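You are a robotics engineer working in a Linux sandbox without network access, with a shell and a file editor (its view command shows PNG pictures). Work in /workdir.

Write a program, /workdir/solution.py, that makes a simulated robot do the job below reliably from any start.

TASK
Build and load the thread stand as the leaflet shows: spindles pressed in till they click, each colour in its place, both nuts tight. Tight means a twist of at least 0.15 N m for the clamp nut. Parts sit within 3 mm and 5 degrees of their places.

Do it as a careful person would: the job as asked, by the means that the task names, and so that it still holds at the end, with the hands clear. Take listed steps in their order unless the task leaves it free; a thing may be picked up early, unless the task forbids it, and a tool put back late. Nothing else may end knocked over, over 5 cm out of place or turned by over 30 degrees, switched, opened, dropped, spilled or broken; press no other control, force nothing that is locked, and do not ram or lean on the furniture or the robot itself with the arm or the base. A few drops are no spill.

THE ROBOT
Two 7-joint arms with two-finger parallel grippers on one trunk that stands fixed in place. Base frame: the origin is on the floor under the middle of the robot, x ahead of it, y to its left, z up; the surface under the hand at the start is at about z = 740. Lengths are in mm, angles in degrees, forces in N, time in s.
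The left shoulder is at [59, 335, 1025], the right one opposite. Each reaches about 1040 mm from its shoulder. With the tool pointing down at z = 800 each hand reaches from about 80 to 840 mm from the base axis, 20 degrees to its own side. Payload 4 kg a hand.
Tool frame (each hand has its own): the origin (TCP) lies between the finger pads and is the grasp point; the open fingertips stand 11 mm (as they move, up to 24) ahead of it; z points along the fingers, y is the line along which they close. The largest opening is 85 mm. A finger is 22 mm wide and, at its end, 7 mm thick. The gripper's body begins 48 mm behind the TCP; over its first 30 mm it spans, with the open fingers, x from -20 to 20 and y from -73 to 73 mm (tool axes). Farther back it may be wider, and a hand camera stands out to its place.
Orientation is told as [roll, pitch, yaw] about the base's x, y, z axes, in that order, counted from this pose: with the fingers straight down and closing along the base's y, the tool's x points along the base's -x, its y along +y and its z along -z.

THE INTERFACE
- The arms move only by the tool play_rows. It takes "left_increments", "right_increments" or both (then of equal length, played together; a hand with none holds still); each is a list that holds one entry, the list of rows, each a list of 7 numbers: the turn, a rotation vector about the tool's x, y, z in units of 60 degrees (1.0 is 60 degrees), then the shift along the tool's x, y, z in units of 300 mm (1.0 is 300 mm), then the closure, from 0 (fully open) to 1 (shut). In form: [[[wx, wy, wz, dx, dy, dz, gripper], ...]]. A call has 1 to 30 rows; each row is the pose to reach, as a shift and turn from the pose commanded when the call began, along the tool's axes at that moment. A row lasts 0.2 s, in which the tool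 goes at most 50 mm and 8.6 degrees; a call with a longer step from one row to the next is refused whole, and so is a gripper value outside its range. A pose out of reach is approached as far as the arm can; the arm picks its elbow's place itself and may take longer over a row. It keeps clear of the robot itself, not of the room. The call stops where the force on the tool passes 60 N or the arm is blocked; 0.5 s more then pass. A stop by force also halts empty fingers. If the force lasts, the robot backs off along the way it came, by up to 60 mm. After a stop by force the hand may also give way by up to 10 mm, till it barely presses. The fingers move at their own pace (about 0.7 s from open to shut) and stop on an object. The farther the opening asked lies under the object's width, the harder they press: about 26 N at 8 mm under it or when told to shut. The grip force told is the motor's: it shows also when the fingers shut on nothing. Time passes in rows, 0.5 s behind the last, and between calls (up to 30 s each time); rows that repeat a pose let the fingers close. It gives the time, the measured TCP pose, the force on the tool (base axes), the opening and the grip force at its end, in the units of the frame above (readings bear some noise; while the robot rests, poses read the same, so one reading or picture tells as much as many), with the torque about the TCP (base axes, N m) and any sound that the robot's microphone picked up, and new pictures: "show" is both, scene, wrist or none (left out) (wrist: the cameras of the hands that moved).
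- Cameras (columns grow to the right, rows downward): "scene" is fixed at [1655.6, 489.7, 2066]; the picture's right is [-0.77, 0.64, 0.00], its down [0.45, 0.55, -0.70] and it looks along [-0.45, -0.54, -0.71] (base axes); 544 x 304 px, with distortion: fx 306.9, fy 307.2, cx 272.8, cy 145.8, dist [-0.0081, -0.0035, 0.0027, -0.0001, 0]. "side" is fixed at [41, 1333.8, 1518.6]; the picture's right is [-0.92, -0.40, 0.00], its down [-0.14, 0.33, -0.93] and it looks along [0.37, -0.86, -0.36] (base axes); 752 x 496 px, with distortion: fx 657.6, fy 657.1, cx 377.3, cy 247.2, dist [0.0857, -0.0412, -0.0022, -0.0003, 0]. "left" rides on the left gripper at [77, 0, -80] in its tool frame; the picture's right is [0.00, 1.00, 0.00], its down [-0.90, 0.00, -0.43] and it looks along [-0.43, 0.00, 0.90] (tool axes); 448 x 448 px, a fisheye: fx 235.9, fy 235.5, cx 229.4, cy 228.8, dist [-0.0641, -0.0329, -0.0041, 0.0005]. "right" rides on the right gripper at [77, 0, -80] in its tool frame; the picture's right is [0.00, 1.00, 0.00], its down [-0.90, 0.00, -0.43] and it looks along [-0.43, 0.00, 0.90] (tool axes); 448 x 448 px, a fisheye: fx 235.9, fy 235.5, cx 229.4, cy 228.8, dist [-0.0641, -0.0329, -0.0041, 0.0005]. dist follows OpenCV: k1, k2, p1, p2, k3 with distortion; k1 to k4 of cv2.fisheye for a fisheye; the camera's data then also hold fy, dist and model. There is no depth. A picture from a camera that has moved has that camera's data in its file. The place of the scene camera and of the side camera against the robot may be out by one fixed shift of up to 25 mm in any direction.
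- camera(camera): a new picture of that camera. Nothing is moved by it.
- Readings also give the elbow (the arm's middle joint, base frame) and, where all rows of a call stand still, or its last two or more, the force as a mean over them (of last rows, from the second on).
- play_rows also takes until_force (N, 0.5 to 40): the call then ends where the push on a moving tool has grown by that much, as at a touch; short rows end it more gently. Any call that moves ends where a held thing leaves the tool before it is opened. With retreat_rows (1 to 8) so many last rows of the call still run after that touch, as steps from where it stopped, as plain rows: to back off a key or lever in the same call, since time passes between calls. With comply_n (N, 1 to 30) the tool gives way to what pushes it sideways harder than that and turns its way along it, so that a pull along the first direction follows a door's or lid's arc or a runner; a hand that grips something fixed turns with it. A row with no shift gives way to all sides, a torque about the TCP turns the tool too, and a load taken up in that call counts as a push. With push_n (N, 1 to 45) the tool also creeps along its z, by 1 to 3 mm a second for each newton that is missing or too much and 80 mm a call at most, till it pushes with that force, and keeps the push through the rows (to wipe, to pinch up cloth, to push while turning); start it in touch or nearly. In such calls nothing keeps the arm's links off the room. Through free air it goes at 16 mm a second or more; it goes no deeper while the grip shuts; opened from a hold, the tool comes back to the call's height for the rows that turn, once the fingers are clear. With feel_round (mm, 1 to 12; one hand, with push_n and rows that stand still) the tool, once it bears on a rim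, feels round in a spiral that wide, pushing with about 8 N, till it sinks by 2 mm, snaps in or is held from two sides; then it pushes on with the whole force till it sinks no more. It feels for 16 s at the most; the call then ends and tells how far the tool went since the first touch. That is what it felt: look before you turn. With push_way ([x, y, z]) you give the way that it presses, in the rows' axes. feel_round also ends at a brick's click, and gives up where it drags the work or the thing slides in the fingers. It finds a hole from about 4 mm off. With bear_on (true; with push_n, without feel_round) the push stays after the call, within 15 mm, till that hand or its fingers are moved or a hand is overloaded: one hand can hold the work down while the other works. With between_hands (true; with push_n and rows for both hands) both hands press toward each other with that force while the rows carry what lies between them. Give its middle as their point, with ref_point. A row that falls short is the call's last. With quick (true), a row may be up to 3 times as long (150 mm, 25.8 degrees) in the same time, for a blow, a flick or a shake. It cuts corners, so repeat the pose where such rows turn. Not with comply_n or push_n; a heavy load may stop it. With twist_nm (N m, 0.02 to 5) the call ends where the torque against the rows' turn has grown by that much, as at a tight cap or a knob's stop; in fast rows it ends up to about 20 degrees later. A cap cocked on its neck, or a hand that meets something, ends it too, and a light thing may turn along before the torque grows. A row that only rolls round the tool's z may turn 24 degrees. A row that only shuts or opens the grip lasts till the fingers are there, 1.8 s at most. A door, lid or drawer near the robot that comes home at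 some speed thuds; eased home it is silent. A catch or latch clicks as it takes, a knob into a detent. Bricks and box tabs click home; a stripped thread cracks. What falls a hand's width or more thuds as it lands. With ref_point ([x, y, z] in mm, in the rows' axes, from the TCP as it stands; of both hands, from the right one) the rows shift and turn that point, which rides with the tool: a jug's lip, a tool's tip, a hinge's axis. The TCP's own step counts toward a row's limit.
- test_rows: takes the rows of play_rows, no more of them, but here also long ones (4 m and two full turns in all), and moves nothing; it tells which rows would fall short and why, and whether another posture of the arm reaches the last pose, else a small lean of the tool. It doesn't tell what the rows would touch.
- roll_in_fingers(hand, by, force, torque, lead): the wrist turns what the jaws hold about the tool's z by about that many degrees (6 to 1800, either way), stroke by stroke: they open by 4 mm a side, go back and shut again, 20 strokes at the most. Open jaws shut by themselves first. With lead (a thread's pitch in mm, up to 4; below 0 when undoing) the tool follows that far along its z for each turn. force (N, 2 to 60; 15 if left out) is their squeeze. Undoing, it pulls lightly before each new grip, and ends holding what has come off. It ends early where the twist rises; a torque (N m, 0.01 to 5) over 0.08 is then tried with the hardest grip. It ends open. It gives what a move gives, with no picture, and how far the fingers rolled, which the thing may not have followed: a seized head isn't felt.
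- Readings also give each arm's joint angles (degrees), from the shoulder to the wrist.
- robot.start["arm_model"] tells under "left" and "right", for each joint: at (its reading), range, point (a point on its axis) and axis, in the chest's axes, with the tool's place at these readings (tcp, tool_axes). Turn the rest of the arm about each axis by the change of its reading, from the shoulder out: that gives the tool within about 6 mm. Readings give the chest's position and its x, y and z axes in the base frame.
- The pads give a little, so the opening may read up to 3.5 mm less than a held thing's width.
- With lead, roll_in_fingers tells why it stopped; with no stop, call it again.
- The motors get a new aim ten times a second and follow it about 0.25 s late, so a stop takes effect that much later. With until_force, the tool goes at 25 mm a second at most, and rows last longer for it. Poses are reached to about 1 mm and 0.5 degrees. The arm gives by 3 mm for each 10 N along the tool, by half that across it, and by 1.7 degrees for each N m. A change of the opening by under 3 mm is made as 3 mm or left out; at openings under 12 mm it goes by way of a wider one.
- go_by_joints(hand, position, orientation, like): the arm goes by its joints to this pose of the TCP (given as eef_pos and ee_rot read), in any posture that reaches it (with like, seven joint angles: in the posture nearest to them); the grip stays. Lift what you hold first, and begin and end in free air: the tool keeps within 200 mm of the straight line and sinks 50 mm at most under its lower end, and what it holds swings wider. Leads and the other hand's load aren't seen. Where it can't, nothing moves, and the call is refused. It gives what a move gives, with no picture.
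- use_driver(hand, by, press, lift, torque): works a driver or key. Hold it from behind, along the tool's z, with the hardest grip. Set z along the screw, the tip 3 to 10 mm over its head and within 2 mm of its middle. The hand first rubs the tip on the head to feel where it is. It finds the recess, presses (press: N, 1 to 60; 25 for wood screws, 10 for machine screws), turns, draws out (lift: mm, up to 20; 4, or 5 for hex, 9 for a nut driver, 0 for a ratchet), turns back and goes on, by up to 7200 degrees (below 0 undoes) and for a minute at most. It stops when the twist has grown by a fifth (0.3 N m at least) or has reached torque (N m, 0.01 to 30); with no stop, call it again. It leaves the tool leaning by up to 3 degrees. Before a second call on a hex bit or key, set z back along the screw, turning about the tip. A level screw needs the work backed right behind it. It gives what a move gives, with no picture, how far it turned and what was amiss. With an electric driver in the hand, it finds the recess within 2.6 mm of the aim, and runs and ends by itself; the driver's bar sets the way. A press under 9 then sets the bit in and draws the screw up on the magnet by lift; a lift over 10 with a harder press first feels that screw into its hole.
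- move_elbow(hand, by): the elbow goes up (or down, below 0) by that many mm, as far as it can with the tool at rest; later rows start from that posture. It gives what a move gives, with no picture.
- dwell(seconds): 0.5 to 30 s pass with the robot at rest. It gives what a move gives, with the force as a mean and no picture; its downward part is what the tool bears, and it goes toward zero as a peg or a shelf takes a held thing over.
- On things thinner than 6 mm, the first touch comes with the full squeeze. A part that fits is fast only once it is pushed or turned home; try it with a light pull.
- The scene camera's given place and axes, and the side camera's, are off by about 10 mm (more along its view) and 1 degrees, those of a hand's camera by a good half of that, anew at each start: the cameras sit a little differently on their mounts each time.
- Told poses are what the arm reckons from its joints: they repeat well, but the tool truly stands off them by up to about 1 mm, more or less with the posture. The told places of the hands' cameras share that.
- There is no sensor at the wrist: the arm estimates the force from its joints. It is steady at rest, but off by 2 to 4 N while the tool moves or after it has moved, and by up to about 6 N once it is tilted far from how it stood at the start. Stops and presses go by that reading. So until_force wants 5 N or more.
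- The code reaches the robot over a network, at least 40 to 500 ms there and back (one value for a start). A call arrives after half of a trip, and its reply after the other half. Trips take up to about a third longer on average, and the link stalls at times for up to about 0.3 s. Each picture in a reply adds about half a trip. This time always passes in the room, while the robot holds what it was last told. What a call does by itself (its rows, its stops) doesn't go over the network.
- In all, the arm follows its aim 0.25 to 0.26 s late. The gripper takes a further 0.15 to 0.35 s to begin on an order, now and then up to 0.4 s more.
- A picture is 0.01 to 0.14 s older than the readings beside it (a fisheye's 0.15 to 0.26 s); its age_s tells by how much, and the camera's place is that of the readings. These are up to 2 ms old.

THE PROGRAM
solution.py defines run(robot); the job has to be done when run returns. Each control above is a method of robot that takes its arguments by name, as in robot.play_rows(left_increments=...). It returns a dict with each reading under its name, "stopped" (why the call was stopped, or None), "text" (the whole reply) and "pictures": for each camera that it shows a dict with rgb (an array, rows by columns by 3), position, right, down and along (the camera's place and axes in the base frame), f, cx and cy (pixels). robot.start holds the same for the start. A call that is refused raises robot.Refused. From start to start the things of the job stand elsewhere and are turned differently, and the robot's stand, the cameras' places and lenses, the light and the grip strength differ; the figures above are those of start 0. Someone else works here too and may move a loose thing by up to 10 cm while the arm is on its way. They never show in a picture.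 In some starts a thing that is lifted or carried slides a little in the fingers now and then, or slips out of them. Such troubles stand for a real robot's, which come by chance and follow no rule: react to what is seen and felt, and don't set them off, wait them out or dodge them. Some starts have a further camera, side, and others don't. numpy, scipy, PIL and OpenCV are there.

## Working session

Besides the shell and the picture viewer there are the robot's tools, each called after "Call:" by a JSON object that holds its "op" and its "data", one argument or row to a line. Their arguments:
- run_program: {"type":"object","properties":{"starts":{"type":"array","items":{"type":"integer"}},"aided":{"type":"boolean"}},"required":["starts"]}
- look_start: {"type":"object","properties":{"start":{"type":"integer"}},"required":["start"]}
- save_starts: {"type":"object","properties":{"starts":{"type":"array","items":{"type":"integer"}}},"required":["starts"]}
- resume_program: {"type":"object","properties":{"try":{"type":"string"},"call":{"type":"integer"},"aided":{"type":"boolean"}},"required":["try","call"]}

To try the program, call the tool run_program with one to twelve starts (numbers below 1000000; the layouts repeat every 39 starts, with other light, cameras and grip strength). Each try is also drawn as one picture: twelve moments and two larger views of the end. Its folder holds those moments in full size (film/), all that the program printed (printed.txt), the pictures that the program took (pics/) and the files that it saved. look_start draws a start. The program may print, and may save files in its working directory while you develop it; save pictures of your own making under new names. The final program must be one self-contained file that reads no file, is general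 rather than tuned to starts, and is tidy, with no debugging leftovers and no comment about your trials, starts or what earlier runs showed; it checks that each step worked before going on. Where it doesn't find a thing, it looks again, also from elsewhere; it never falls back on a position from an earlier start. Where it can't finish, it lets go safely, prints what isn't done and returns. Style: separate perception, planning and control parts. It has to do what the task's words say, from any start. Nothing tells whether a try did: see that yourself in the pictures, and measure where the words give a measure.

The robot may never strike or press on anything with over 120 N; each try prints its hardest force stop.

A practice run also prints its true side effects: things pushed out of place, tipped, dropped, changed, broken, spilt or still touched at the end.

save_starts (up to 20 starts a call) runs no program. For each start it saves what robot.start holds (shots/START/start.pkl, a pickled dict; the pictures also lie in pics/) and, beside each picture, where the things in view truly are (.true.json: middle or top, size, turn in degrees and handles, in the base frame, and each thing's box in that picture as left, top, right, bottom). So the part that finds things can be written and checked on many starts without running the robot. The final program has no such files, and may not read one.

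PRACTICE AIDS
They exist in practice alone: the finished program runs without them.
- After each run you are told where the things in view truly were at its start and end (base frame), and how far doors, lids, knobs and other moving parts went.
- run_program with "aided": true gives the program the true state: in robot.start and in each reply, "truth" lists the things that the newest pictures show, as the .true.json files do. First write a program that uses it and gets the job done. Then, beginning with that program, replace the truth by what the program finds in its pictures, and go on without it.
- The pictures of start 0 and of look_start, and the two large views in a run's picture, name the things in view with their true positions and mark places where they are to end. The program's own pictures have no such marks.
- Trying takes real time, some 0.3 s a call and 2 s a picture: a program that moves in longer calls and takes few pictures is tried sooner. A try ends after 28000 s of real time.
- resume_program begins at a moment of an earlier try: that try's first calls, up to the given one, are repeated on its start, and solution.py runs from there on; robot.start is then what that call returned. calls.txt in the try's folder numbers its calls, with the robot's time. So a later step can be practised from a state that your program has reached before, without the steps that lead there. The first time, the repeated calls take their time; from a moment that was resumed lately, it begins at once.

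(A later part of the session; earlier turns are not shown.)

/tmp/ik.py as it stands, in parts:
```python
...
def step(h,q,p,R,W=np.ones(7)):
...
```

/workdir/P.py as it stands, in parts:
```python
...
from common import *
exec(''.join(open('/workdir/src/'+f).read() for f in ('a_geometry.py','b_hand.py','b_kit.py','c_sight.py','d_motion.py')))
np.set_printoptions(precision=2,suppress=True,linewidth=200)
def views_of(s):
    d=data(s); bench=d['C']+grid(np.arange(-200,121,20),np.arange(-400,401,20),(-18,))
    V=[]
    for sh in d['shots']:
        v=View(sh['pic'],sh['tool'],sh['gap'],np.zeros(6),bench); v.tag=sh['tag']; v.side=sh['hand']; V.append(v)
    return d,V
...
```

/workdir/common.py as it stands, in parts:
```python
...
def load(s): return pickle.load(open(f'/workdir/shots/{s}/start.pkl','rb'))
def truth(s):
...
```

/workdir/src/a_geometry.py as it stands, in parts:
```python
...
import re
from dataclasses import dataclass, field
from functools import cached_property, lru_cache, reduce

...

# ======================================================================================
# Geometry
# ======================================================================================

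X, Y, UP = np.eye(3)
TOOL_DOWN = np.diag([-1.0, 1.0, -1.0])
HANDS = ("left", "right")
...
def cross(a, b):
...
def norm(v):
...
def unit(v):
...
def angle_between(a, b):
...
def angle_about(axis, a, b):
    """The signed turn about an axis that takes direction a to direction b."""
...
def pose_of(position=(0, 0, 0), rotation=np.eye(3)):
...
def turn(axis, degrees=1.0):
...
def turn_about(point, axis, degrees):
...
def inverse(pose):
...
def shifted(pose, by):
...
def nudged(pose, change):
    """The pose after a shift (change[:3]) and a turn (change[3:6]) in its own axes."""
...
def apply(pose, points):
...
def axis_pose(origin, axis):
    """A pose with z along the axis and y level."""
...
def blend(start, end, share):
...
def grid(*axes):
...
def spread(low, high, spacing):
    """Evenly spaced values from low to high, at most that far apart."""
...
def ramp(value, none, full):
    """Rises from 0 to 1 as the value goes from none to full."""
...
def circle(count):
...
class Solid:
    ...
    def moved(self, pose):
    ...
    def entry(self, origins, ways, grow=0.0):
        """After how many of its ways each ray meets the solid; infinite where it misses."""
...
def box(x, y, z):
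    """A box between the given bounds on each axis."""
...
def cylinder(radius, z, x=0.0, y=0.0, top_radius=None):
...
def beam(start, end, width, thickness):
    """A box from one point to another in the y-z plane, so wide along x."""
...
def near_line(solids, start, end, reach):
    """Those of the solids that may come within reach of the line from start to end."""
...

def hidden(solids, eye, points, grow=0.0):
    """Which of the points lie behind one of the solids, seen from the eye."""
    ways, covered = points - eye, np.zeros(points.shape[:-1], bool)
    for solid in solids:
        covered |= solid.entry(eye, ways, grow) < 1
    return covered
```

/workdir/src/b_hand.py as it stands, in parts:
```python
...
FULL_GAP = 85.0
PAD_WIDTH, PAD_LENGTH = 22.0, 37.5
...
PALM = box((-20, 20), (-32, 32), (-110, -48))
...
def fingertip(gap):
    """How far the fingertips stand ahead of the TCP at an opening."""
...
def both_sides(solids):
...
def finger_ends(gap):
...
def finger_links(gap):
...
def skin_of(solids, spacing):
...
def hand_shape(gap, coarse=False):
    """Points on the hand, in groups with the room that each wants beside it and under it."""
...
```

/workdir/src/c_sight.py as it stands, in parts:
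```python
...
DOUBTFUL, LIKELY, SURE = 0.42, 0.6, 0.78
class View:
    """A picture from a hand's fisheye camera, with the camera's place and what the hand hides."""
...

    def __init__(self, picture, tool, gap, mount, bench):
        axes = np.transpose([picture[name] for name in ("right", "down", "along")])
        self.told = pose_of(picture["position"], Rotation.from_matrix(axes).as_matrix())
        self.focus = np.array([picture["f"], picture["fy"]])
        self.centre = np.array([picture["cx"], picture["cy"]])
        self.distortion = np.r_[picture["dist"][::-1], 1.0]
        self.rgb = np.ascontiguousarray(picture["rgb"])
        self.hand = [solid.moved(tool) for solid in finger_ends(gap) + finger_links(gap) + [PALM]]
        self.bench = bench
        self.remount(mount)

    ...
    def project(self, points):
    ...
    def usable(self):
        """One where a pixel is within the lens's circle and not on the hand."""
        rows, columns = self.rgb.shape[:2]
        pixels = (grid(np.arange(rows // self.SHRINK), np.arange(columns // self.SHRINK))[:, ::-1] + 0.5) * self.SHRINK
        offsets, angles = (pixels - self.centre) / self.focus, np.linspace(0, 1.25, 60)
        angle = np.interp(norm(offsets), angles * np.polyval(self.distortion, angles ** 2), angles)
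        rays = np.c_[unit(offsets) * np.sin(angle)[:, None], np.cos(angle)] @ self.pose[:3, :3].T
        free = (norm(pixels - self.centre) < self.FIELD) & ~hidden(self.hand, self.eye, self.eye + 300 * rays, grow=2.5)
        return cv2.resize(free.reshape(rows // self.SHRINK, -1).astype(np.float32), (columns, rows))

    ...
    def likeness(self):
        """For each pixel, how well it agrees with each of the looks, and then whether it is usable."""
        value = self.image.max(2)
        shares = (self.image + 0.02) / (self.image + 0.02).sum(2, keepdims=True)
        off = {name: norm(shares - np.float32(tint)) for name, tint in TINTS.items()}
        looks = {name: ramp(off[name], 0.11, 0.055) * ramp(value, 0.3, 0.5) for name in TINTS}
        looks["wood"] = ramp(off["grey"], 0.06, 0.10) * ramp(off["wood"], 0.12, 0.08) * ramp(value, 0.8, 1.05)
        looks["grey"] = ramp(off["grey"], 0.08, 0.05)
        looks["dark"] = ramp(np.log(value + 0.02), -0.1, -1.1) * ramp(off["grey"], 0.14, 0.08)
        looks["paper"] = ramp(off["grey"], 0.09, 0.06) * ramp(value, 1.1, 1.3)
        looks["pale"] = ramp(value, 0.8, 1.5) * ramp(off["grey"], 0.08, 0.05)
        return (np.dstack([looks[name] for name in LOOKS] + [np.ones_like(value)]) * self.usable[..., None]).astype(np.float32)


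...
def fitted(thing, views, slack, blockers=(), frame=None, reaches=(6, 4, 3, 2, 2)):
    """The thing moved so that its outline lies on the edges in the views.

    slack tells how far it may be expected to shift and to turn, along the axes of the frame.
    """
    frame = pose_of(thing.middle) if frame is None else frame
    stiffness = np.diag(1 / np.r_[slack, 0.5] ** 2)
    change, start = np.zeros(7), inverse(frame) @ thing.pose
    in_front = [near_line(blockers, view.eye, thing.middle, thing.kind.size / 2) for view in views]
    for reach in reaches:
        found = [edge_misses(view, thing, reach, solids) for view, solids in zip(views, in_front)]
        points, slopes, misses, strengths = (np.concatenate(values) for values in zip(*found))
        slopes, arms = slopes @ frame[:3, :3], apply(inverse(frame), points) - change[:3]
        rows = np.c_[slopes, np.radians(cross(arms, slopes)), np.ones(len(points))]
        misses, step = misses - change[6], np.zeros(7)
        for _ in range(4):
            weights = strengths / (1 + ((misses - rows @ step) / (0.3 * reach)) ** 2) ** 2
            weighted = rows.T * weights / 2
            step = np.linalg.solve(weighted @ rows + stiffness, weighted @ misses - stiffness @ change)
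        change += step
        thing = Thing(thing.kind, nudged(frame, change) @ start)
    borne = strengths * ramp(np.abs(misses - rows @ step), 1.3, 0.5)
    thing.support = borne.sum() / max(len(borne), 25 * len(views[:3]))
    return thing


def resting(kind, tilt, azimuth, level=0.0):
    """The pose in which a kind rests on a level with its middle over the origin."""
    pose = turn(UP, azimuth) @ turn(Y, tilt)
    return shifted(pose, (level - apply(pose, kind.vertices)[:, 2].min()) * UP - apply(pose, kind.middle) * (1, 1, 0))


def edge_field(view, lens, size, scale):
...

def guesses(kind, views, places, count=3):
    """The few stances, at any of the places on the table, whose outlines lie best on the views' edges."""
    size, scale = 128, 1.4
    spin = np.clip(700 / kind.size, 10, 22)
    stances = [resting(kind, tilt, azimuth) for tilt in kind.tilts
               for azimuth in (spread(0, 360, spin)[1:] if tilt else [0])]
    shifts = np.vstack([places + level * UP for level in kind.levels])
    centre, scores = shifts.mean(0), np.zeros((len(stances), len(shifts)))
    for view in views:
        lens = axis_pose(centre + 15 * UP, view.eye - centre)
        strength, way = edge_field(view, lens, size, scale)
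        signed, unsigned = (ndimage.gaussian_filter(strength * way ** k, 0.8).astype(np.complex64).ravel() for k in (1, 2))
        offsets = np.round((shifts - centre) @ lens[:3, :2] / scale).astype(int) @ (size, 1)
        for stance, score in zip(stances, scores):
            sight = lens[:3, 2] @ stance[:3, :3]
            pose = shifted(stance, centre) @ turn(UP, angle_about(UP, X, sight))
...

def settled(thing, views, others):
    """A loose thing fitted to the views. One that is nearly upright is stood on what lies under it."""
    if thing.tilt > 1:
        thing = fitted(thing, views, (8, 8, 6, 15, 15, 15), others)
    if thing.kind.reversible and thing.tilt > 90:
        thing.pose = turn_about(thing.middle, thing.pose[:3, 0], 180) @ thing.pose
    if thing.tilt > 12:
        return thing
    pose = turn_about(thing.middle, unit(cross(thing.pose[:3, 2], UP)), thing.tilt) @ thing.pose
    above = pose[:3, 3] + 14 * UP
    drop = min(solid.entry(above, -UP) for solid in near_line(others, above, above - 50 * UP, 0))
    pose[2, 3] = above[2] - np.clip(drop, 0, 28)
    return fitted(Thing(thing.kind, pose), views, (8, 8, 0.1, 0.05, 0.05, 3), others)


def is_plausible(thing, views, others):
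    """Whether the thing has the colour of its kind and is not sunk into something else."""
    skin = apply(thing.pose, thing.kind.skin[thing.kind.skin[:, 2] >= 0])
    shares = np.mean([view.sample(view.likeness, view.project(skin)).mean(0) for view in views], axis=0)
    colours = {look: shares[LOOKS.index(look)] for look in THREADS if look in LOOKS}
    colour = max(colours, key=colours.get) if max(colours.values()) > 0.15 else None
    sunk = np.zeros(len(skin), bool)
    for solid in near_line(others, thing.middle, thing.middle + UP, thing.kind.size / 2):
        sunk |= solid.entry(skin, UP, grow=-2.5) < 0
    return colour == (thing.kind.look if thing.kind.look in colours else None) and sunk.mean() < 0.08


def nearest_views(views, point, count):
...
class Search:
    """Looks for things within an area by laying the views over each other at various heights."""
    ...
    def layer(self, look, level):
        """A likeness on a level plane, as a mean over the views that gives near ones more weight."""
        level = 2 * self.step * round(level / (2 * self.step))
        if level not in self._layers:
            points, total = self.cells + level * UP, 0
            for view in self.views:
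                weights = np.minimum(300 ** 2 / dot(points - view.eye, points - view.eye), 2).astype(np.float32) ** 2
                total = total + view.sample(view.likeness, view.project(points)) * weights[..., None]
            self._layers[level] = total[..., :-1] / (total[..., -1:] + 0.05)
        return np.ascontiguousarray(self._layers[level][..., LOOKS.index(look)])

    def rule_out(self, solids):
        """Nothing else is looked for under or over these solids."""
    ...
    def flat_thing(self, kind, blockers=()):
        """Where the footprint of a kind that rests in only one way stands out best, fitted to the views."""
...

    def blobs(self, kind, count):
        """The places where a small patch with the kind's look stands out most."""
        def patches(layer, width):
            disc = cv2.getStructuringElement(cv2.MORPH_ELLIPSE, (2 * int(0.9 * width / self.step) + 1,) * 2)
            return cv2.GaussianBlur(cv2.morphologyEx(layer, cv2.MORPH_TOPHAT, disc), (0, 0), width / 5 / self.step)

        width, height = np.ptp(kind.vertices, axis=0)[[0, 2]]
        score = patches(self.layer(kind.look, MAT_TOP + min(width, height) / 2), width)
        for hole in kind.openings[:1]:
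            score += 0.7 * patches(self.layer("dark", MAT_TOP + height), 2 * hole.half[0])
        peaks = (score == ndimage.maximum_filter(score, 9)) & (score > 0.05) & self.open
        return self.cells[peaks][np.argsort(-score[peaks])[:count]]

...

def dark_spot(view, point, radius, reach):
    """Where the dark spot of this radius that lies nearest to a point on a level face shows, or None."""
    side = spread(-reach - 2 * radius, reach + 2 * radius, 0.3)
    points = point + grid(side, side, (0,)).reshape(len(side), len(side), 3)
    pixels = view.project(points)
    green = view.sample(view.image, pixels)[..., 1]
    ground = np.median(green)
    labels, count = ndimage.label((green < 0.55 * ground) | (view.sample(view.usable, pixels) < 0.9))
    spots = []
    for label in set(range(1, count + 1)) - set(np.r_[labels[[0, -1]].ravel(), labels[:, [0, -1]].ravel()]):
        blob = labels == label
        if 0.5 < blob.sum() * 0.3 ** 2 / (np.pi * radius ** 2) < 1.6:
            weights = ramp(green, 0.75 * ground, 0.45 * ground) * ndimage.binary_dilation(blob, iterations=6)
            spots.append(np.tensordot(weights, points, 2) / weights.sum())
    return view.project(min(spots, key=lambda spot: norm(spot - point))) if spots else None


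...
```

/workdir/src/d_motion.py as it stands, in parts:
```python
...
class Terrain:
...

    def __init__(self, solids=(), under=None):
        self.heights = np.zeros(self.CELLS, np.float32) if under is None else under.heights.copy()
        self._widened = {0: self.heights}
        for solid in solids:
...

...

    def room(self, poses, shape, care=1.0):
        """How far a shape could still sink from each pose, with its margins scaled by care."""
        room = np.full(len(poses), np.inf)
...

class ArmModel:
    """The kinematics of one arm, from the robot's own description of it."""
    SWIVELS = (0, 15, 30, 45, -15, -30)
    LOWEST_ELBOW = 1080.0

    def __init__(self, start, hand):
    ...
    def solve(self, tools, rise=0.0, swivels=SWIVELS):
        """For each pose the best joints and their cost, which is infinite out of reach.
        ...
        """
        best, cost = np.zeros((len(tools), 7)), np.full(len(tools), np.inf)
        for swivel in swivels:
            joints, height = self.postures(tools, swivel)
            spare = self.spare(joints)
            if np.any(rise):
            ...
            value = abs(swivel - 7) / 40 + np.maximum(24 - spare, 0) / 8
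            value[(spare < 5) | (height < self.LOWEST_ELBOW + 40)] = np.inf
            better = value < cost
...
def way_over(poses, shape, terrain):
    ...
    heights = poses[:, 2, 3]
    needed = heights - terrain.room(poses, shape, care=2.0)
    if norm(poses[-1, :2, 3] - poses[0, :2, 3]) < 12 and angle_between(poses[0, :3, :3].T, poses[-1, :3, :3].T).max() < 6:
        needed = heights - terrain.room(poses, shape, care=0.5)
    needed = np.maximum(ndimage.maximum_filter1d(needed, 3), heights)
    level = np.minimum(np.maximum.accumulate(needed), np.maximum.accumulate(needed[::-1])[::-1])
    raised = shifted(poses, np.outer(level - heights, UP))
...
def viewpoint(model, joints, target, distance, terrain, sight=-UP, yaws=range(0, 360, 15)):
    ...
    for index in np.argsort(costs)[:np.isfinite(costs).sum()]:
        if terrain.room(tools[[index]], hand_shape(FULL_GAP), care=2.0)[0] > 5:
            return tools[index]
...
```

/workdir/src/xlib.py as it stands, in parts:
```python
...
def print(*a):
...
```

```bash
cd /workdir && mkdir -p old && mv src/e?.py src/g_test.py src/kin.py src/xj.py src/xlib.py old/ && cp -r src old/src_v1 && cat > src/b_kit.py <<'E'


TABLE, MAT_TOP, BASE_TOP = 740.0, 752.0, 770.0
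LOOSE_TOP, POST_TOP = 830.0, 940.0      # no loose part and no post reaches higher
TINTS = {"red": (0.55, 0.23, 0.22), "yellow": (0.47, 0.40, 0.13), "blue": (0.23, 0.29, 0.48),
         "green": (0.27, 0.46, 0.27), "purple": (0.34, 0.24, 0.42), "teal": (0.19, 0.41, 0.40),
         "orange": (0.52, 0.31, 0.17), "wood": (0.42, 0.345, 0.235), "grey": (0.333, 0.333, 0.333)}
LOOKS = [*TINTS, "dark", "pale", "paper"]


@dataclass
class Grip:
    """How a kind is handled. The pads close along its y and bear on a line along its z."""
    width: float
    span: tuple                     # where that line begins and ends
    set_down: tuple                 # pairs of a lean in which it may be let go and the one in which it then rests
    stations: tuple = (0,)          # where along its x that line may lie


@dataclass(eq=False)
class Kind:
    """What a kind of thing is like. Its own z points up when it is in its place."""
    name: str
    look: str
    solids: list
    openings: list = ()             # flat solids that show dark from the side of their z
    extras: list = ()               # solids that take up room but are no part of its outline
    tilts: tuple = (0,)             # the leans in which it rests on a level face
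    propped: tuple = ()             # the leans in which it rests across an edge
    levels: tuple = ()              # for a thing that lies flat, the heights on which it can lie
    twins: int = 0                  # how many turns about its z look alike; 0 for a round thing
    reversible: bool = False        # whether it is the same upside down
    grip: Grip = None

    @cached_property
    def vertices(self):
        return np.vstack([solid.vertices() for solid in self.solids])

    @cached_property
    def middle(self):
        return (self.vertices.min(0) + self.vertices.max(0)) / 2

    @cached_property
    def size(self):
        return norm(np.ptp(self.vertices, axis=0))

    @cached_property
    def skin(self):
        return skin_of([*self.solids, *self.extras], 5.0)

    @cached_property
    def symmetries(self):
        """The motions, in its own frame, after which it looks the same."""
        turns = [turn(UP, angle) for angle in np.arange(0, 360, 360 / (self.twins or 36))]
        flips = [turn_about(self.middle, Y, angle) for angle in (0, 180)[:1 + self.reversible]]
        return np.array([flip @ spin for flip in flips for spin in turns])


@dataclass(eq=False)
class Thing:
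    kind: Kind
    pose: np.ndarray
    support: float = 0.0            # the share of its outline that the pictures bear out
    views: list = ()                # the pictures that show it where it is

    @property
    def solids(self):
        return [solid.moved(self.pose) for solid in (*self.kind.solids, *self.kind.extras)]

    @property
    def middle(self):
        return apply(self.pose, self.kind.middle)

    @property
    def tilt(self):
        return angle_between(self.pose[:3, 2], UP)

    def like(self, pose):
        """Of the poses that look the same as its own, the one that is turned most like the given one."""
        twins = self.pose @ self.kind.symmetries
        twin = twins[np.argmax((twins[:, :3, :3] * pose[:3, :3]).sum((1, 2)))]
        return twin if self.kind.twins else twin @ turn(UP, angle_about(twin[:3, 2], twin[:3, 1], pose[:3, 1]))


def opening(radius, z, x=0.0, y=0.0, facing=1):
    return cylinder(radius, (0, 0)).moved(shifted(turn(X, 90 - 90 * facing), (x, y, z)))


def cone(colour):
    solids = [cylinder(22, (0, 3)), cylinder(21, (3, 55), top_radius=18),
              cylinder(18, (55, 63), top_radius=12), cylinder(11, (63, 68))]
    return Kind(f"{colour} cone", "pale" if colour == "white" else colour, solids,
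                [opening(7, 68), opening(7, 0, facing=-1)], tilts=(0, 94), grip=CONE_GRIP)


def ring(name, look, radius, bore):
    return Kind(name, look, [cylinder(radius, (0, 12))], [opening(bore, 12), opening(bore, 0, facing=-1)],
                tilts=(0, 90), propped=(42,), reversible=True,
                grip=Grip(2 * radius, (0, 12), set_down=((0, 0), (20, 0), (35, 0))))


# Places on the base, as the leaflet shows them: x toward its back row, y toward hole 1.
HOLES = grid((40, -40), (72, 0, -72), (0,))
THREADS = ("red", "yellow", "blue", "green", "white", "purple")
SOCKETS = grid((0,), (128, -128), (-14,))
SEAT = np.array([-58.0, -128.0, -6.0])
FLANGE, SHOULDER, BAR_THICKNESS = 4.0, 150.0, 8.0

CONE_GRIP = Grip(38.5, (30, 55), set_down=((0, 0), (94, 94)))
CONES = [cone(colour) for colour in THREADS]
BOBBIN, NUT = ring("bobbin", "pale", 10.4, 3.3), ring("nut", "dark", 12.5, 3.0)
SPINDLE = Kind("spindle", "dark",
               [cylinder(3.85, (-11, 0)), cylinder(17, (0, FLANGE)), cylinder(6.45, (FLANGE, 39)),
                cylinder(6.45, (39, 48), top_radius=3.5)],
               tilts=(0, 39, 106), propped=(86, 121), grip=Grip(12.9, (FLANGE, 39), set_down=((39, 39), (106, 106))))
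POST = Kind("post", "pale", [box((-7, 7), (-7, 7), (0, SHOULDER)), cylinder(3, (SHOULDER, 169))],
            tilts=(90,), levels=(MAT_TOP, BASE_TOP), twins=4, grip=Grip(14, (100, SHOULDER), set_down=((90, 90),)))
BAR = Kind("guide bar", "teal", [box((-142, 142), (-11, 11), (0, BAR_THICKNESS))],
           both_sides([opening(4, BAR_THICKNESS, x=128)]),
           [box((x - 6.5, x + 6.5), (-46, 46), (2, BAR_THICKNESS)) for x in (-72, 0, 72)],
           levels=(MAT_TOP, MAT_TOP + 10), twins=2,
           grip=Grip(22, (0, BAR_THICKNESS), set_down=((0, 0),), stations=(-36, 36)))
BAR_REST = box((-142, 142), (-14, 14), (-10, 0))

BASE = Kind("base", "teal", [box((-75, 75), (-110, 110), (-14, 0)), *both_sides([box((-22, 22), (112, 144), (-14, 15))])],
            [opening(4, 0, x, y) for x, y, _ in HOLES] + both_sides([box((-7.3, 7.3), (120.7, 135.3), (15, 15))]),
            [box((-75, 75), (-145, 145), (-18, -14)), cylinder(14, (-14, SEAT[2]), *SEAT[:2]),
             cylinder(2.5, (SEAT[2], SEAT[2] + 13), *SEAT[:2])], levels=(BASE_TOP - 14,), twins=2)
MAT = Kind("mat", "grey", [box((-262, 262), (-430, 430), (0, MAT_TOP - TABLE))], levels=(TABLE,), twins=2)
RACK = Kind("rack", "wood", [box((-54, 54), (-87.5, 87.5), (0, 12))],
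            [opening(4.5, 12, x, y) for x, y in grid((-31, 31), (-65, 0, 65))], levels=(MAT_TOP,), twins=2)
HOLDER = Kind("post holder", "wood", [box((-20, 20), (-60, 60), (0, 26))], levels=(MAT_TOP,), twins=2)
HOLDER_PLACES = grid((0,), (40, -40), (0,))
LEAFLET = Kind("leaflet", "paper", [box((-97, 97), (-210, 210), (0, 2))], levels=(MAT_TOP,), twins=2,
               extras=[beam((0, -97, 2), (0, 97, 250), 420, 4).moved(turn(UP, -90))])


@dataclass
class Step:
    """One part to be fitted, and its pose on the base."""
    name: str
    kind: Kind
    place: np.ndarray


SIDES = list(zip(HANDS, SOCKETS))
STEPS = [*(Step(f"spindle {number}", SPINDLE, pose_of(hole)) for number, hole in enumerate(HOLES, 1)),
         Step("the bobbin", BOBBIN, pose_of(SEAT)),
         *(Step(f"the {kind.name}", kind, pose_of(hole + FLANGE * UP)) for kind, hole in zip(CONES, HOLES)),
         *(Step(f"the {side} post", POST, pose_of(socket)) for side, socket in SIDES),
         Step("the guide bar", BAR, shifted(turn(UP, 90), SOCKETS.mean(0) + SHOULDER * UP)),
         *(Step(f"the {side} nut", NUT, pose_of(socket + (SHOULDER + BAR_THICKNESS) * UP)) for side, socket in SIDES)]
E
python3 - <<'E'
import re
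p='/workdir/src/a_geometry.py'; s=open(p).read()
s=s.replace("from dataclasses import dataclass, field\nfrom functools import cached_property, lru_cache, reduce","from dataclasses import dataclass\nfrom functools import cached_property, lru_cache")
s=s.replace('''def hidden(solids''','''def height_under(solids, points):
    """The height at which something that sinks from each of the points first meets one of the solids."""
    return points[..., 2] - np.min([solid.entry(points, -UP) for solid in solids], axis=0)


def hidden(solids''')
open(p,'w').write(s)

p='/workdir/src/c_sight.py'; s=open(p).read()
s=s.replace('''    def __init__(self, picture, tool, gap, mount, bench):
''','''    def __init__(self, picture, hand, tool, gap, mount, bench):
''').replace('''        self.hand = [solid.moved(tool) for solid in finger_ends(gap) + finger_links(gap) + [PALM]]
        self.bench = bench
''','''        self.fingers = [solid.moved(tool) for solid in finger_ends(gap) + finger_links(gap) + [PALM]]
        self.hand, self.tool, self.bench = hand, tool, bench
''').replace("~hidden(self.hand, self.eye, self.eye + 300 * rays, grow=2.5)","~hidden(self.fingers, self.eye, self.eye + 300 * rays, 2.5)")
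s=s.replace('''how well it agrees with each of the looks, and then whether it is usable."""''','''how well it agrees with each of the looks, and then whether it is usable, up to 255."""''')
s=s.replace('''        return (np.dstack([looks[name] for name in LOOKS] + [np.ones_like(value)]) * self.usable[..., None]).astype(np.float32)''',
'''        stack = np.dstack([looks[name] for name in LOOKS] + [np.ones_like(value)])
        return (255 * stack * self.usable[..., None]).astype(np.uint8)''')
s=s.replace('''    pose = turn(UP, azimuth) @ turn(Y, tilt)
    return shifted(pose, (level - apply(pose, kind.vertices)[:, 2].min()) * UP - apply(pose, kind.middle) * (1, 1, 0))
''','''    pose = turn(UP, azimuth) @ turn(Y, tilt)
    lowest = apply(pose, kind.vertices)[:, 2].min() if tilt or kind.levels else 0.0
    return shifted(pose, (level - lowest) * UP - apply(pose, kind.middle) * (1, 1, 0))
''')
s=s.replace('''def guesses(kind, views, places, count=3):
    """The few stances, at any of the places on the table, whose''','''def guesses(kind, views, places, levels, count=3):
    """The few stances, at any of the places and levels, whose''')
s=s.replace("for tilt in kind.tilts\n","for tilt in kind.tilts + kind.propped\n").replace("for level in kind.levels])\n    centre","for level in levels])\n    centre")
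a=s.index("def settled("); b=s.index("def is_plausible(")
s=s[:a]+'''def settled(thing, views, others):
    """A loose thing fitted to the views. One that is near a stance of rest is set on what lies under it."""
    kind = thing.kind
    if thing.tilt > 1:
        thing = fitted(thing, views, (8, 8, 6, 15, 15, 15), others)
    if kind.reversible and thing.tilt > 90:
        thing.pose = turn_about(thing.middle, thing.pose[:3, 0], 180) @ thing.pose
    tilt = min((0, *kind.tilts), key=lambda tilt: abs(tilt - thing.tilt))
    pose = turn_about(thing.middle, unit(cross(thing.pose[:3, 2], UP)), thing.tilt - tilt) @ thing.pose
    feet = apply(pose, kind.vertices if tilt else kind.vertices[:1] * 0)
    feet = feet[feet[:, 2] < feet[:, 2].min() + 1]
    ground = height_under(near_line(others, thing.middle, thing.middle + UP, kind.size), feet + 14 * UP)
    rise = np.clip(ground.max() - feet[:, 2].min(), -14, 14) if kind.tilts[0] == 0 or tilt else 0.0
    if abs(thing.tilt - tilt) > (8 if tilt else 12) or tilt and (np.ptp(ground) > 1 or abs(rise) > 5):
        return thing
    return fitted(Thing(kind, shifted(pose, rise * UP)), views, (8, 8, 0.1, 0.05, 0.05, 8 if tilt else 3), others)


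'''+s[b:]
s=s.replace("view.project(skin)).mean(0) for view in views], axis=0)","view.project(skin)).mean(0) for view in views], axis=0) / 255")
s=s.replace("total[..., :-1] / (total[..., -1:] + 0.05)","total[..., :-1] / (total[..., -1:] + 12)")
a=s.index("    def blobs("); b=s.index("def dark_spot(")
s=s[:a]+'''    def blobs(self, kind, count, ground):
        """The places where a small patch with the kind's look stands out most."""
        def patches(look, height, width):
            layer = self.layer(look, MAT_TOP + height)
            if raised.any():
                layer = np.where(raised, self.layer(look, BASE_TOP + height), layer)
            disc = cv2.getStructuringElement(cv2.MORPH_ELLIPSE, (2 * int(0.9 * width / self.step) + 1,) * 2)
            return cv2.GaussianBlur(cv2.morphologyEx(layer, cv2.MORPH_TOPHAT, disc), (0, 0), width / 5 / self.step)

        raised = self.open & (ground > BASE_TOP - 3)
        width, height = np.ptp(kind.vertices, axis=0)[[0, 2]]
        score = patches(kind.look, min(width, height) / 2, width)
        for hole in kind.openings[:1]:
            score += 0.7 * patches("dark", height, 2 * hole.half[0])
        peaks = (score == ndimage.maximum_filter(score, 9)) & (score > 0.05) & self.open
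        return self.cells[peaks][np.argsort(-score[peaks])[:count]]

    def loose_things(self, kind, count, others, ground):
        """Up to so many things of a kind that may lie in any way on the ground, the surest first."""
        found, was_open = [], self.open.copy()
        for blob in self.blobs(kind, count + int(800 / kind.size), ground):
            views = nearest_views(self.views, blob + MAT_TOP * UP, 4)
            near = self.open & (norm(self.cells - blob) < 0.3 * kind.size)
            if len(views) < 2 or near.sum() < 9:
                continue
            fits = [settled(guess, views, others)
                    for guess in guesses(kind, views, self.cells[near], np.unique(2 * np.round(ground[near] / 2)))]
            fits = [thing for thing in fits if thing.support > DOUBTFUL and is_plausible(thing, views, others)]
            if fits:
                found.append(max(fits, key=lambda thing: thing.support + 0.08 * (thing.tilt < 1)))
                self.rule_out(found[-1].solids if found[-1].support > LIKELY else [])
            if sum(thing.support > SURE for thing in found) == count:
                break
        self.open = was_open
        return sorted(found, key=lambda thing: -thing.support)[:count]


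'''+s[b:]
s=s.replace("        thing = Thing(thing.kind, nudged(frame, change) @ start)","        thing = Thing(thing.kind, nudged(frame, change) @ start, views=views)")
open(p,'w').write(s)
E
cat > src/c_scene.py <<'E'


class Scene:
    """What is known of the table: its fixtures, the loose parts and those that are built in."""
    TABLE_TOP = box((-200, 1400), (-1000, 1000), (TABLE - 40, TABLE))
    WORKPLACE, WORKPLACE_HALF = np.array([550.0, 0.0, MAT_TOP]), (400, 700)

    def __init__(self):
        self.mounts = {hand: np.zeros(6) for hand in HANDS}
        self.base, self.bases = None, {}
        self.fixtures, self.leftovers = {}, []
        self.loose, self.built, self.mistaken = [], [], []

    def view(self, picture, hand, tool, gap):
        middle = self.WORKPLACE if self.base is None else self.base[:3, 3]
        bench = middle * (1, 1, 0) + grid(spread(-200, 120, 20), spread(-400, 400, 20), (MAT_TOP,))
        return View(picture, hand, tool, gap, self.mounts[hand], bench)

    def solids(self, without=None):
        things = [*self.fixtures.values(), *self.built, *self.loose]
        return [self.TABLE_TOP] + [solid for thing in things if thing is not without for solid in thing.solids]

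    def candidates(self, kind):
        return [thing for thing in self.loose if thing.kind is kind]

    def lacking(self, kind):
        """How many things of a kind are not accounted for."""
        return sum(step.kind is kind for step in STEPS) - sum(thing.kind is kind for thing in self.loose + self.built)

    def find_base(self, views):
        """Finds the base roughly, and which way round it stands by its orange seat. Returns whether it did."""
        search = Search(views, self.WORKPLACE, self.WORKPLACE_HALF, step=5.0)
        base = search.flat_thing(BASE)
        poses = base.pose @ BASE.symmetries
        orange = [search.layer("orange", BASE_TOP + SEAT[2])[norm((search.cells - apply(pose, SEAT))[..., :2]) < 18].sum()
                  for pose in poses]
        if base.support > 0.3 and max(orange) > 2 * min(orange) + 3:
            self.base = poses[np.argmax(orange)]
        return self.base is not None

    def calibrate(self, hand, views):
        """Finds how a hand's camera is mounted and where that hand has the base. Returns whether it did."""
        result = calibrate([view for view in views if view.hand == hand], self.base)
        if result:
            self.bases[hand], self.mounts[hand] = result
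            self.base = blend(self.bases[hand], self.base, 0.5 * (len(self.bases) - 1))
        return bool(result)

    def find_fixtures(self, views):
        search = Search(views, self.WORKPLACE, self.WORKPLACE_HALF, step=5.0)
        self.fixtures = {BASE: Thing(BASE, self.base)}
        for kind in (MAT, RACK, HOLDER, LEAFLET):
            thing = search.flat_thing(kind)
            self.fixtures[kind] = Thing(kind, thing.like(self.base), thing.support)
        self.loose = [thing for thing in self.loose if thing.kind is not POST]
        self.loose += self._holder_places()

    def _holder_places(self):
        holder = self.fixtures[HOLDER].pose
        return [Thing(POST, holder @ pose_of(place)) for place in HOLDER_PLACES]

    def find_parts(self, views, kinds, centre, half):
        """Looks within an area for the parts of these kinds that are not accounted for."""
        search = Search(views, centre, half)
        search.rule_out(self.fixtures[LEAFLET].solids + self.fixtures[HOLDER].solids)
        for thing in self.loose + self.built:
            search.rule_out(thing.solids if thing.middle[2] < LOOSE_TOP + 20 else [])
        floors = [self.TABLE_TOP, *(self.fixtures[kind].solids[0] for kind in (MAT, RACK, BASE))]
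        ground = height_under(floors, search.cells + POST_TOP * UP)
        for kind in filter(self.lacking, kinds):
            for thing in self._find(kind, search, ground):
                thing.views = nearest_views(views, thing.middle, 4)
                self.loose.append(thing)
                search.rule_out(thing.solids if thing.support > LIKELY else [])

    def _find(self, kind, search, ground):
        was_open = search.open.copy()
        search.rule_out([solid for thing in self.mistaken if thing.kind is kind for solid in thing.solids])
        if kind.levels:
            found = [search.flat_thing(kind, self.solids())]
            found = [thing for thing in found if thing.support > DOUBTFUL]
        else:
            found = search.loose_things(kind, self.lacking(kind), self.solids(), ground)
        search.open = was_open
        return found

    def recheck(self, thing, views):
        """Fits a loose thing to fresh views as well. Returns whether they bear it out."""
        others = self.solids(without=thing)
        earlier = [view for view in thing.views if view.hand == views[0].hand][:3]
        seen = settled(settled(thing, views + earlier, others), views + earlier, others)
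        support = support_in(views, seen, others)
        if support > DOUBTFUL:
            thing.pose, thing.support, thing.views = seen.pose, support, views + earlier
        return support > DOUBTFUL

    def shows_in_place(self, thing, views):
        """Whether the views show a part where it has been fitted."""
        seen = fitted(thing, views, (1.5, 1.5, 1.5, 1, 1, 1), self.solids(without=thing))
        return seen.support > DOUBTFUL and norm(seen.middle - thing.middle) < 3.5

    def hold_in(self, view, kind, hold):
        """The tool's pose in the frame of the thing that it holds, as the view shows it."""
        return hold


def support_in(views, thing, others):
    return fitted(thing, views, np.full(6, 0.3), others, reaches=(2, 2)).support
E
cat > src/d_grasp.py <<'E'


FINGER_ROOM, BACK_OFF, STEEPEST = 7.0, 35.0, 72.0


@lru_cache(maxsize=None)
def holds_on(grip, kind):
    """Tool poses in a kind's frame, by lean and offset, and their costs: infinite where the pads bear badly."""
    tip, line = fingertip(grip.width), np.outer(spread(*grip.span, 1.0), UP)
    wide = np.abs(kind.skin[:, 1]) > grip.width / 2 + 1
    on_pad = grid(spread(-21, 21, 3), (0,), tip - spread(-8, 26, 2))
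    poses, costs = [], []
    for lean, station in grid(spread(-110, 110, 10), grip.stations):
        pose = shifted(turn(Y, 180 + lean), line.mean(0) + station * X)
        x, _, z = (apply(inverse(pose), line + station * X) + on_pad[:, None]).T
        bearing = ramp(np.minimum.reduce([PAD_WIDTH / 2 - np.abs(x), tip - z, z - tip + PAD_LENGTH]), 0, 4)
        share = bearing.sum(0) / min(len(line), 20)
        aside = np.abs((bearing * x).sum(0)) / (bearing.sum(0) + 0.1)
        points = apply(inverse(pose), kind.skin) + on_pad[:, None]
        fouls = (np.abs(points[:, wide, 0]) < PAD_WIDTH / 2 + 2.5) & (points[:, wide, 2] < tip + 2.5)
        fouls = fouls.any(1) | (points[..., 2] < -30).any(1)
        poses.append(shifted(np.tile(pose, (len(on_pad), 1, 1)), -on_pad @ pose[:3, :3].T))
        costs.append(np.where(fouls | (share < 0.42), np.inf, 3 * np.maximum(1.2 - share, 0) + aside / 5))
    return np.array(poses), np.array(costs)


def is_axial(holds):
    """Whether the tool's z lies on the held thing's axis."""
    return (holds[..., 2, 2] < -0.999) & (norm(holds[..., :2, 3]) < 1.4)


def awkwardness(tools):
    """A cost for leaning the tool, and more so for fingers that do not close on the level."""
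    lean = angle_between(tools[..., :3, 2], -UP)
    return np.where(lean < STEEPEST, (lean / 45) ** 2 + 3 * np.abs(tools[..., 2, 1]), np.inf)


def backed_off(tool, by=BACK_OFF):
    return tool @ pose_of(-by * UP)


def room_to_work(terrain, tool, width, aside=1.0):
    """How much lower the tool could be and still come in, close on a width, open again and leave."""
    way_in = np.array([backed_off(tool, by) for by in spread(0, BACK_OFF, 18)])
    return min(terrain.room(way_in, hand_shape(width + 2 * FINGER_ROOM), aside).min(),
               terrain.room(tool[None], hand_shape(width), aside)[0])


def hover_over(tool, terrain):
    """Where the hand, wide open, has a good look at the place where it grips."""
    hover = shifted(backed_off(tool), 35 * UP)
    return shifted(hover, max(0.0, -terrain.room(hover[None], hand_shape(FULL_GAP), aside=1.5)[0]) * UP)


def carried_shape(kind, hold):
    return (*hand_shape(kind.grip.width), (apply(inverse(hold), kind.skin), 4.0, 2.0))


@dataclass
class Move:
    """A thing carried by one hand. start and end are its poses; hold is the tool's pose in its frame."""
    thing: Thing
    hand: str
    hold: np.ndarray
    start: np.ndarray
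    end: np.ndarray
    cost: float = 0.0
    rest: np.ndarray = None         # where it comes to rest if it is only set down


class Reach:
    """What it costs each hand to have a thing in its fingers: by hand, site, twin, lean and offset."""

    def __init__(self, planner, stances, holds, is_open):
        self.planner, self.stances = planner, stances
        self.tools = stances[:, :, None, None] @ holds
        costs = np.where(is_open, awkwardness(self.tools), np.inf)
        is_open = np.isfinite(costs)
        shape = hand_shape(planner.width + 2 * FINGER_ROOM, coarse=True)
        costs[is_open] += np.where(planner.terrain.room(self.tools[is_open], shape) < 0, np.inf, 0)
        is_open = np.isfinite(costs).any(-1)
        self.costs = np.array([costs] * len(HANDS))
        for model, costs in zip(planner.models, self.costs):
            effort = model.solve(self.tools[is_open][:, 0], rise=90)[1]
            costs[is_open] += (effort + planner.whim(len(effort)))[:, None]
        self.least, self.checked = self.costs.min(2), set()

    def best(self, hand, site, lean, offset):
        """The cheapest twin if it has passed a close check before. Otherwise it is checked now."""
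        site = min(site, len(self.stances) - 1)
        twin = self.costs[hand, site, :, lean, offset].argmin()
        if (site, twin, lean, offset) in self.checked:
            return self.stances[site, twin]
        self.checked.add((site, twin, lean, offset))
        for aside, cost in ((2.4, 0), (1.6, 0.6), (1.0, 1.5), (0, np.inf)):
            if not aside or room_to_work(self.planner.terrain, self.tools[site, twin, lean, offset],
                                         self.planner.width, aside) > 0:
                self.costs[:, site, twin, lean, offset] += cost
                break
        self.least[:, site] = self.costs[:, site].min(1)
        return None


class Leg:
    """The ways to carry a thing between two sets of stances, each by site and twin."""
    OFFSETS = 6

    def __init__(self, planner, starts, ends, axial=False):
        self.planner = planner
        holds, costs = holds_on(planner.thing.kind)
        costs = np.where(is_axial(holds) | (not axial), costs, np.inf)
        ranks = costs.copy()
        for stances in (starts, ends):
            samples = stances[::-(-len(stances) // 8)].reshape(-1, 1, 4, 4)
            ranks[np.isfinite(ranks)] += planner.fingertip_costs(samples @ holds[np.isfinite(ranks)]).min(0)
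        chosen = np.arange(len(holds))[:, None], np.argsort(ranks, axis=1)[:, :self.OFFSETS]
        self.holds, self.costs = holds[chosen], costs[chosen] + planner.hand_costs[:, None, None, None]
        self.ends = [Reach(planner, stances, self.holds, np.isfinite(ranks[chosen])) for stances in (starts, ends)]

    def totals(self):
        """The costs by hand, site, lean and offset."""
        return self.ends[0].least + self.ends[1].least + self.costs

    def move(self, site):
        """The cheapest move for a site, or None if that was still to be checked."""
        totals = self.totals()[:, site]
        hand, lean, offset = np.unravel_index(totals.argmin(), totals.shape)
        start, end = (reach.best(hand, site, lean, offset) for reach in self.ends)
        if start is None or end is None:
            return None
        return Move(self.planner.thing, HANDS[hand], self.holds[lean, offset], start, end)


class Planner:
    """Finds how one thing gets to a place: straight there, or by way of a free spot on the mat."""
    DETOUR = 3.0

    def __init__(self, thing, terrain, models, busy_hand, unrest):
        self.thing, self.terrain, self.models = thing, terrain, models
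        self.width = thing.kind.grip.width
        self.hand_costs = np.array([0.5 * (hand != busy_hand) for hand in HANDS])
        self.unrest, self.random = unrest, np.random.default_rng(unrest)
        level = axis_pose(thing.pose[:3, 3], thing.pose[:3, 2])
        self.starts = (thing.like(level) @ thing.kind.symmetries)[None]

    def whim(self, count):
        """Costs by chance, so that another way is tried after setbacks."""
        return 0.7 * self.unrest * self.random.random(count)

    def fingertip_costs(self, tools):
        costs = awkwardness(tools)
        is_open = np.isfinite(costs)
        for gap in (self.width, self.width + 2 * FINGER_ROOM):
            tips = grid((-PAD_WIDTH / 2, PAD_WIDTH / 2), (-gap / 2 - 7.5, -gap / 2, gap / 2, gap / 2 + 7.5), [fingertip(gap)])
            is_open[is_open] = self.terrain.room(tools[is_open], [(tips, *hand_shape(gap)[0][1:])]) > 0
        return np.where(is_open, costs, np.inf)

    def _last_leg(self, starts, place):
        kind = self.thing.kind
        ends = place @ kind.symmetries[:len(kind.symmetries) // (1 + kind.reversible)]
        return Leg(self, starts, ends[None], axial=kind is NUT)

    @staticmethod
    def _cheapest(legs, costs):
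        """The site at which the legs together cost least, and the first leg's move for it."""
        while True:
            totals = costs + sum(leg.totals().min((0, 2, 3)) for leg in legs)
            site = totals.argmin()
            if np.isinf(totals[site]):
                return site, None
            moves = [leg.move(site) for leg in legs]
            if all(moves):
                moves[0].cost = totals[site]
                return site, moves[0]

    def direct(self, place):
        return self._cheapest([self._last_leg(self.starts, place)], 0.0)[1]

    def by_detour(self, place):
        """The first of two moves, which sets the thing down where it can be gripped as its place needs."""
        kind, moves = self.thing.kind, []
        sites = [(spot, azimuth) for spot in self._free_spots(place) for azimuth in range(0, 360, 20)]
        far = np.array([norm(spot - self.thing.middle) + norm(spot - place[:3, 3]) for spot, _ in sites])
        for let_go, rest in kind.grip.set_down if sites else ():
            stances = [np.array([shifted(resting(kind, tilt, azimuth), spot) for spot, azimuth in sites])[:, None]
                       @ np.array([np.eye(4), turn(UP, 180)]) for tilt in (let_go, rest)]
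            legs = [Leg(self, self.starts, shifted(stances[0], UP)), self._last_leg(stances[1], place)]
            site, move = self._cheapest(legs, self.DETOUR + far / 1000 + (let_go - rest) / 40)
            if move:
                move.rest = stances[1][site, 0]
                moves.append(move)
        return min(moves, key=lambda move: move.cost, default=None)

    def _free_spots(self, place, count=12):
        """Spots on the mat, well apart, that have the most room around them."""
        spots = place[:3, 3] * (1, 1, 0) + grid(spread(-260, 260, 13), spread(-450, 450, 15), (MAT_TOP,))
        reach = self.thing.kind.size / 2
        is_free = np.abs(self.terrain.height(spots, reach + 4) - MAT_TOP) < 1.5
        for offset in (reach + 25) * circle(8):
            is_free &= self.terrain.height(spots + offset) > MAT_TOP - 1.5
        room = sum(self.terrain.height(spots, reach + more) < MAT_TOP + 20 for more in (20, 45, 80))
        merit, chosen = np.where(is_free, room - norm(spots - place[:3, 3]) / 200, -np.inf), []
        while len(chosen) < count and np.isfinite(merit.max()):
            chosen.append(spots[merit.argmax()])
            merit[norm(spots - chosen[-1]) < 85] = -np.inf
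        return chosen


def best_move(planners, place):
    """The cheapest first move for any of the things, or None."""
    moves = [move for move in (planner.direct(place) for planner in planners) if move]
    for planner in planners:
        if not moves or min(move.cost for move in moves) > 8:
            moves += filter(None, [planner.by_detour(place)])
    return min(moves, key=lambda move: move.cost, default=None)
E
sed -i 's/def holds_on(grip, kind):/def holds_on(kind):/; s/    tip, line = fingertip(grip.width), np.outer(spread(\*grip.span, 1.0), UP)/    grip = kind.grip\n    tip, line = fingertip(grip.width), np.outer(spread(*grip.span, 1.0), UP)/' src/d_grasp.py
python3 - <<'E'
p='/workdir/src/d_motion.py'; s=open(p).read()
s=s.replace('''    def __init__(self, solids=(), under=None):
        self.heights = np.zeros(self.CELLS, np.float32) if under is None else under.heights.copy()
''','''    def __init__(self, solids=(), under=None, floor=TABLE):
        self.heights = np.maximum(np.full(self.CELLS, floor, np.float32), 0 if under is None else under.heights)
''')
a=s.index("    def room(self"); b=s.index("class ArmModel")
s=s[:a]+'''    def room(self, poses, shape, aside=1.0):
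        """How far a shape could still sink from each pose, with its side margins scaled by aside."""
        room = np.full(len(poses), np.inf)
        for points, beside, under in shape:
            for part in np.array_split(np.arange(len(poses)), 1 + len(poses) * len(points) // 200000):
                placed = points @ poses[part, :3, :3].transpose(0, 2, 1) + poses[part, None, :3, 3]
                gaps = placed[..., 2] - self.height(placed, aside * beside)
                room[part] = np.minimum(room[part], gaps.min(1) - under)
        return room


'''+s[b:]
s=s.replace('''    needed = heights - terrain.room(poses, shape, care=2.0)
    if norm(poses[-1, :2, 3] - poses[0, :2, 3]) < 12 and angle_between(poses[0, :3, :3].T, poses[-1, :3, :3].T).max() < 6:
        needed = heights - terrain.room(poses, shape, care=0.5)
    needed = np.maximum(ndimage.maximum_filter1d(needed, 3), heights)
''','''    needed = heights - terrain.room(poses, shape, aside=2.0) + HEADROOM
    needed = np.maximum(ndimage.maximum_filter1d(needed, 3), heights)
''').replace("care=2.0)[0] > 5","aside=2.0)[0] > HEADROOM")
s=s.replace('''# ======================================================================================

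class Terrain''','''# ======================================================================================

HEADROOM = 10.0


class Terrain''')
s=s.replace('''        best, cost = np.zeros((len(tools), 7)), np.full(len(tools), np.inf)
''','''        best, cost = np.zeros((len(tools), 7)), np.full(len(tools), np.inf)
        ends = tools[:, None, :3, 3] - np.array([[0], [self.hand]]) * tools[:, None, :3, 2]
        crowded = ((ends[..., 0] < self.NEAREST) | (self.side * ends[..., 1] < -self.FARTHEST_ACROSS)).any(1)
''').replace("value[(spare < 5) | (height","value[crowded | (spare < 5) | (height")
s=s.replace("    LOWEST_ELBOW = 1080.0\n","    LOWEST_ELBOW, NEAREST, FARTHEST_ACROSS = 1080.0, 150.0, 270.0\n")
open(p,'w').write(s)
E
sed -i "s/('a_geometry.py','b_hand.py','b_kit.py','c_sight.py','d_motion.py')/('a_geometry.py','b_hand.py','b_kit.py','c_sight.py','c_scene.py','d_motion.py','d_grasp.py')/; s/v=View(sh\['pic'\],sh\['tool'\]/v=View(sh['pic'],sh['hand'],sh['tool']/" P.py
cat > t13.py <<'E'
from P import *
# base from the start pictures
off=pickle.load(open('off.pkl','rb'))
for s in range(39):
    st=load(s); sc=Scene(); t=time.time(); V=[]
    for h in HANDS:
        R=Rotation.from_euler('xyz',st[h+'_ee_rot'],degrees=True).as_matrix()@TOOL_DOWN
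        V.append(sc.view(st['pictures'][h],h,pose_of(st[h+'_eef_pos'],R),85))
    ok=sc.find_base(V); bar=[t for t in truth(s) if 'bar' in t['name']]
    C=np.array(bar[0]['centre'])+[153,0,4] if bar else np.zeros(3)
    print(s,ok,(sc.base[:3,3]-C).round(1) if ok else '',round(angle_about(UP,X,sc.base[:3,0]),1) if ok else '',round(time.time()-t,1),end=' | ')
E
export OMP_NUM_THREADS=1; timeout 500 python3 t13.py
```

```text
0 True [-6.7 -6.1 -0.2] -0.4 0.6 | 1 True [ 6.9 -7.8  0.1] 0.5 0.6 | 2 False   0.5 | 3 True [-2.6  3.9 -0.1] -0.2 0.5 | 4 False   0.4 | 5 True [ 1.2 -1.6 -0. ] 0.5 0.6 | 6 False   0.5 | 7 False   0.5 | 8 True [-4.3 -4.4  0.4] -0.2 0.5 | 9 True [ 3.1 -4.9  0.1] 0.2 0.5 | 10 True [-4.2 -5.1 -0.1] 0.1 0.5 | 11 True [-1.9  1.  -0.1] 0.1 0.5 | 12 True [ 9.1  1.8 -0.2] 1.0 0.4 | 13 True [-3.3 -1.5 -0.1] 0.9 0.5 | 14 True [-1.4 -5.   0.1] 0.5 0.4 | 15 False   0.5 | 16 True [-1.3  5.6 -0.4] 0.6 0.4 | 17 True [-3.5 -3.2 -0.2] 0.2 0.4 | 18 True [-1.3 -0.8 -0. ] 2.9 0.4 | 19 False   0.4 | 20 True [ 0.8  2.  -0.6] 0.1 0.4 | 21 False   0.5 | 22 True [-3.1 -5.3 -0.6] 0.1 0.4 | 23 True [-3.1  2.8  0.1] 1.2 0.5 | 24 True [-1.2  4.   0.2] 0.3 0.4 | 25 True [ 7.8 -6.8 -0.3] 0.2 0.4 | 26 True [-3.4 -3.7  0.2] -0.1 0.5 | 27 True [-4.5  0.   0.1] -0.1 0.5 | 28 True [-6.8 10.2  0.1] -0.3 0.5 | 29 False   0.5 | 30 False   0.5 | 31 False   0.5 | 32 True [ 0.5 -2.9  0. ] -0.8 0.5 | 33 False   0.5 | 34 True [ 0.9 -7.4 -0.5] 0.8 0.5 | 35 False   0.5 | 36 False   0.5 | 37 True [-0.8 -1.7 -0.1] 0.1 0.5 | 38 True [ 2.5 -2.6  0.1] 0.1 0.5 | 
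```

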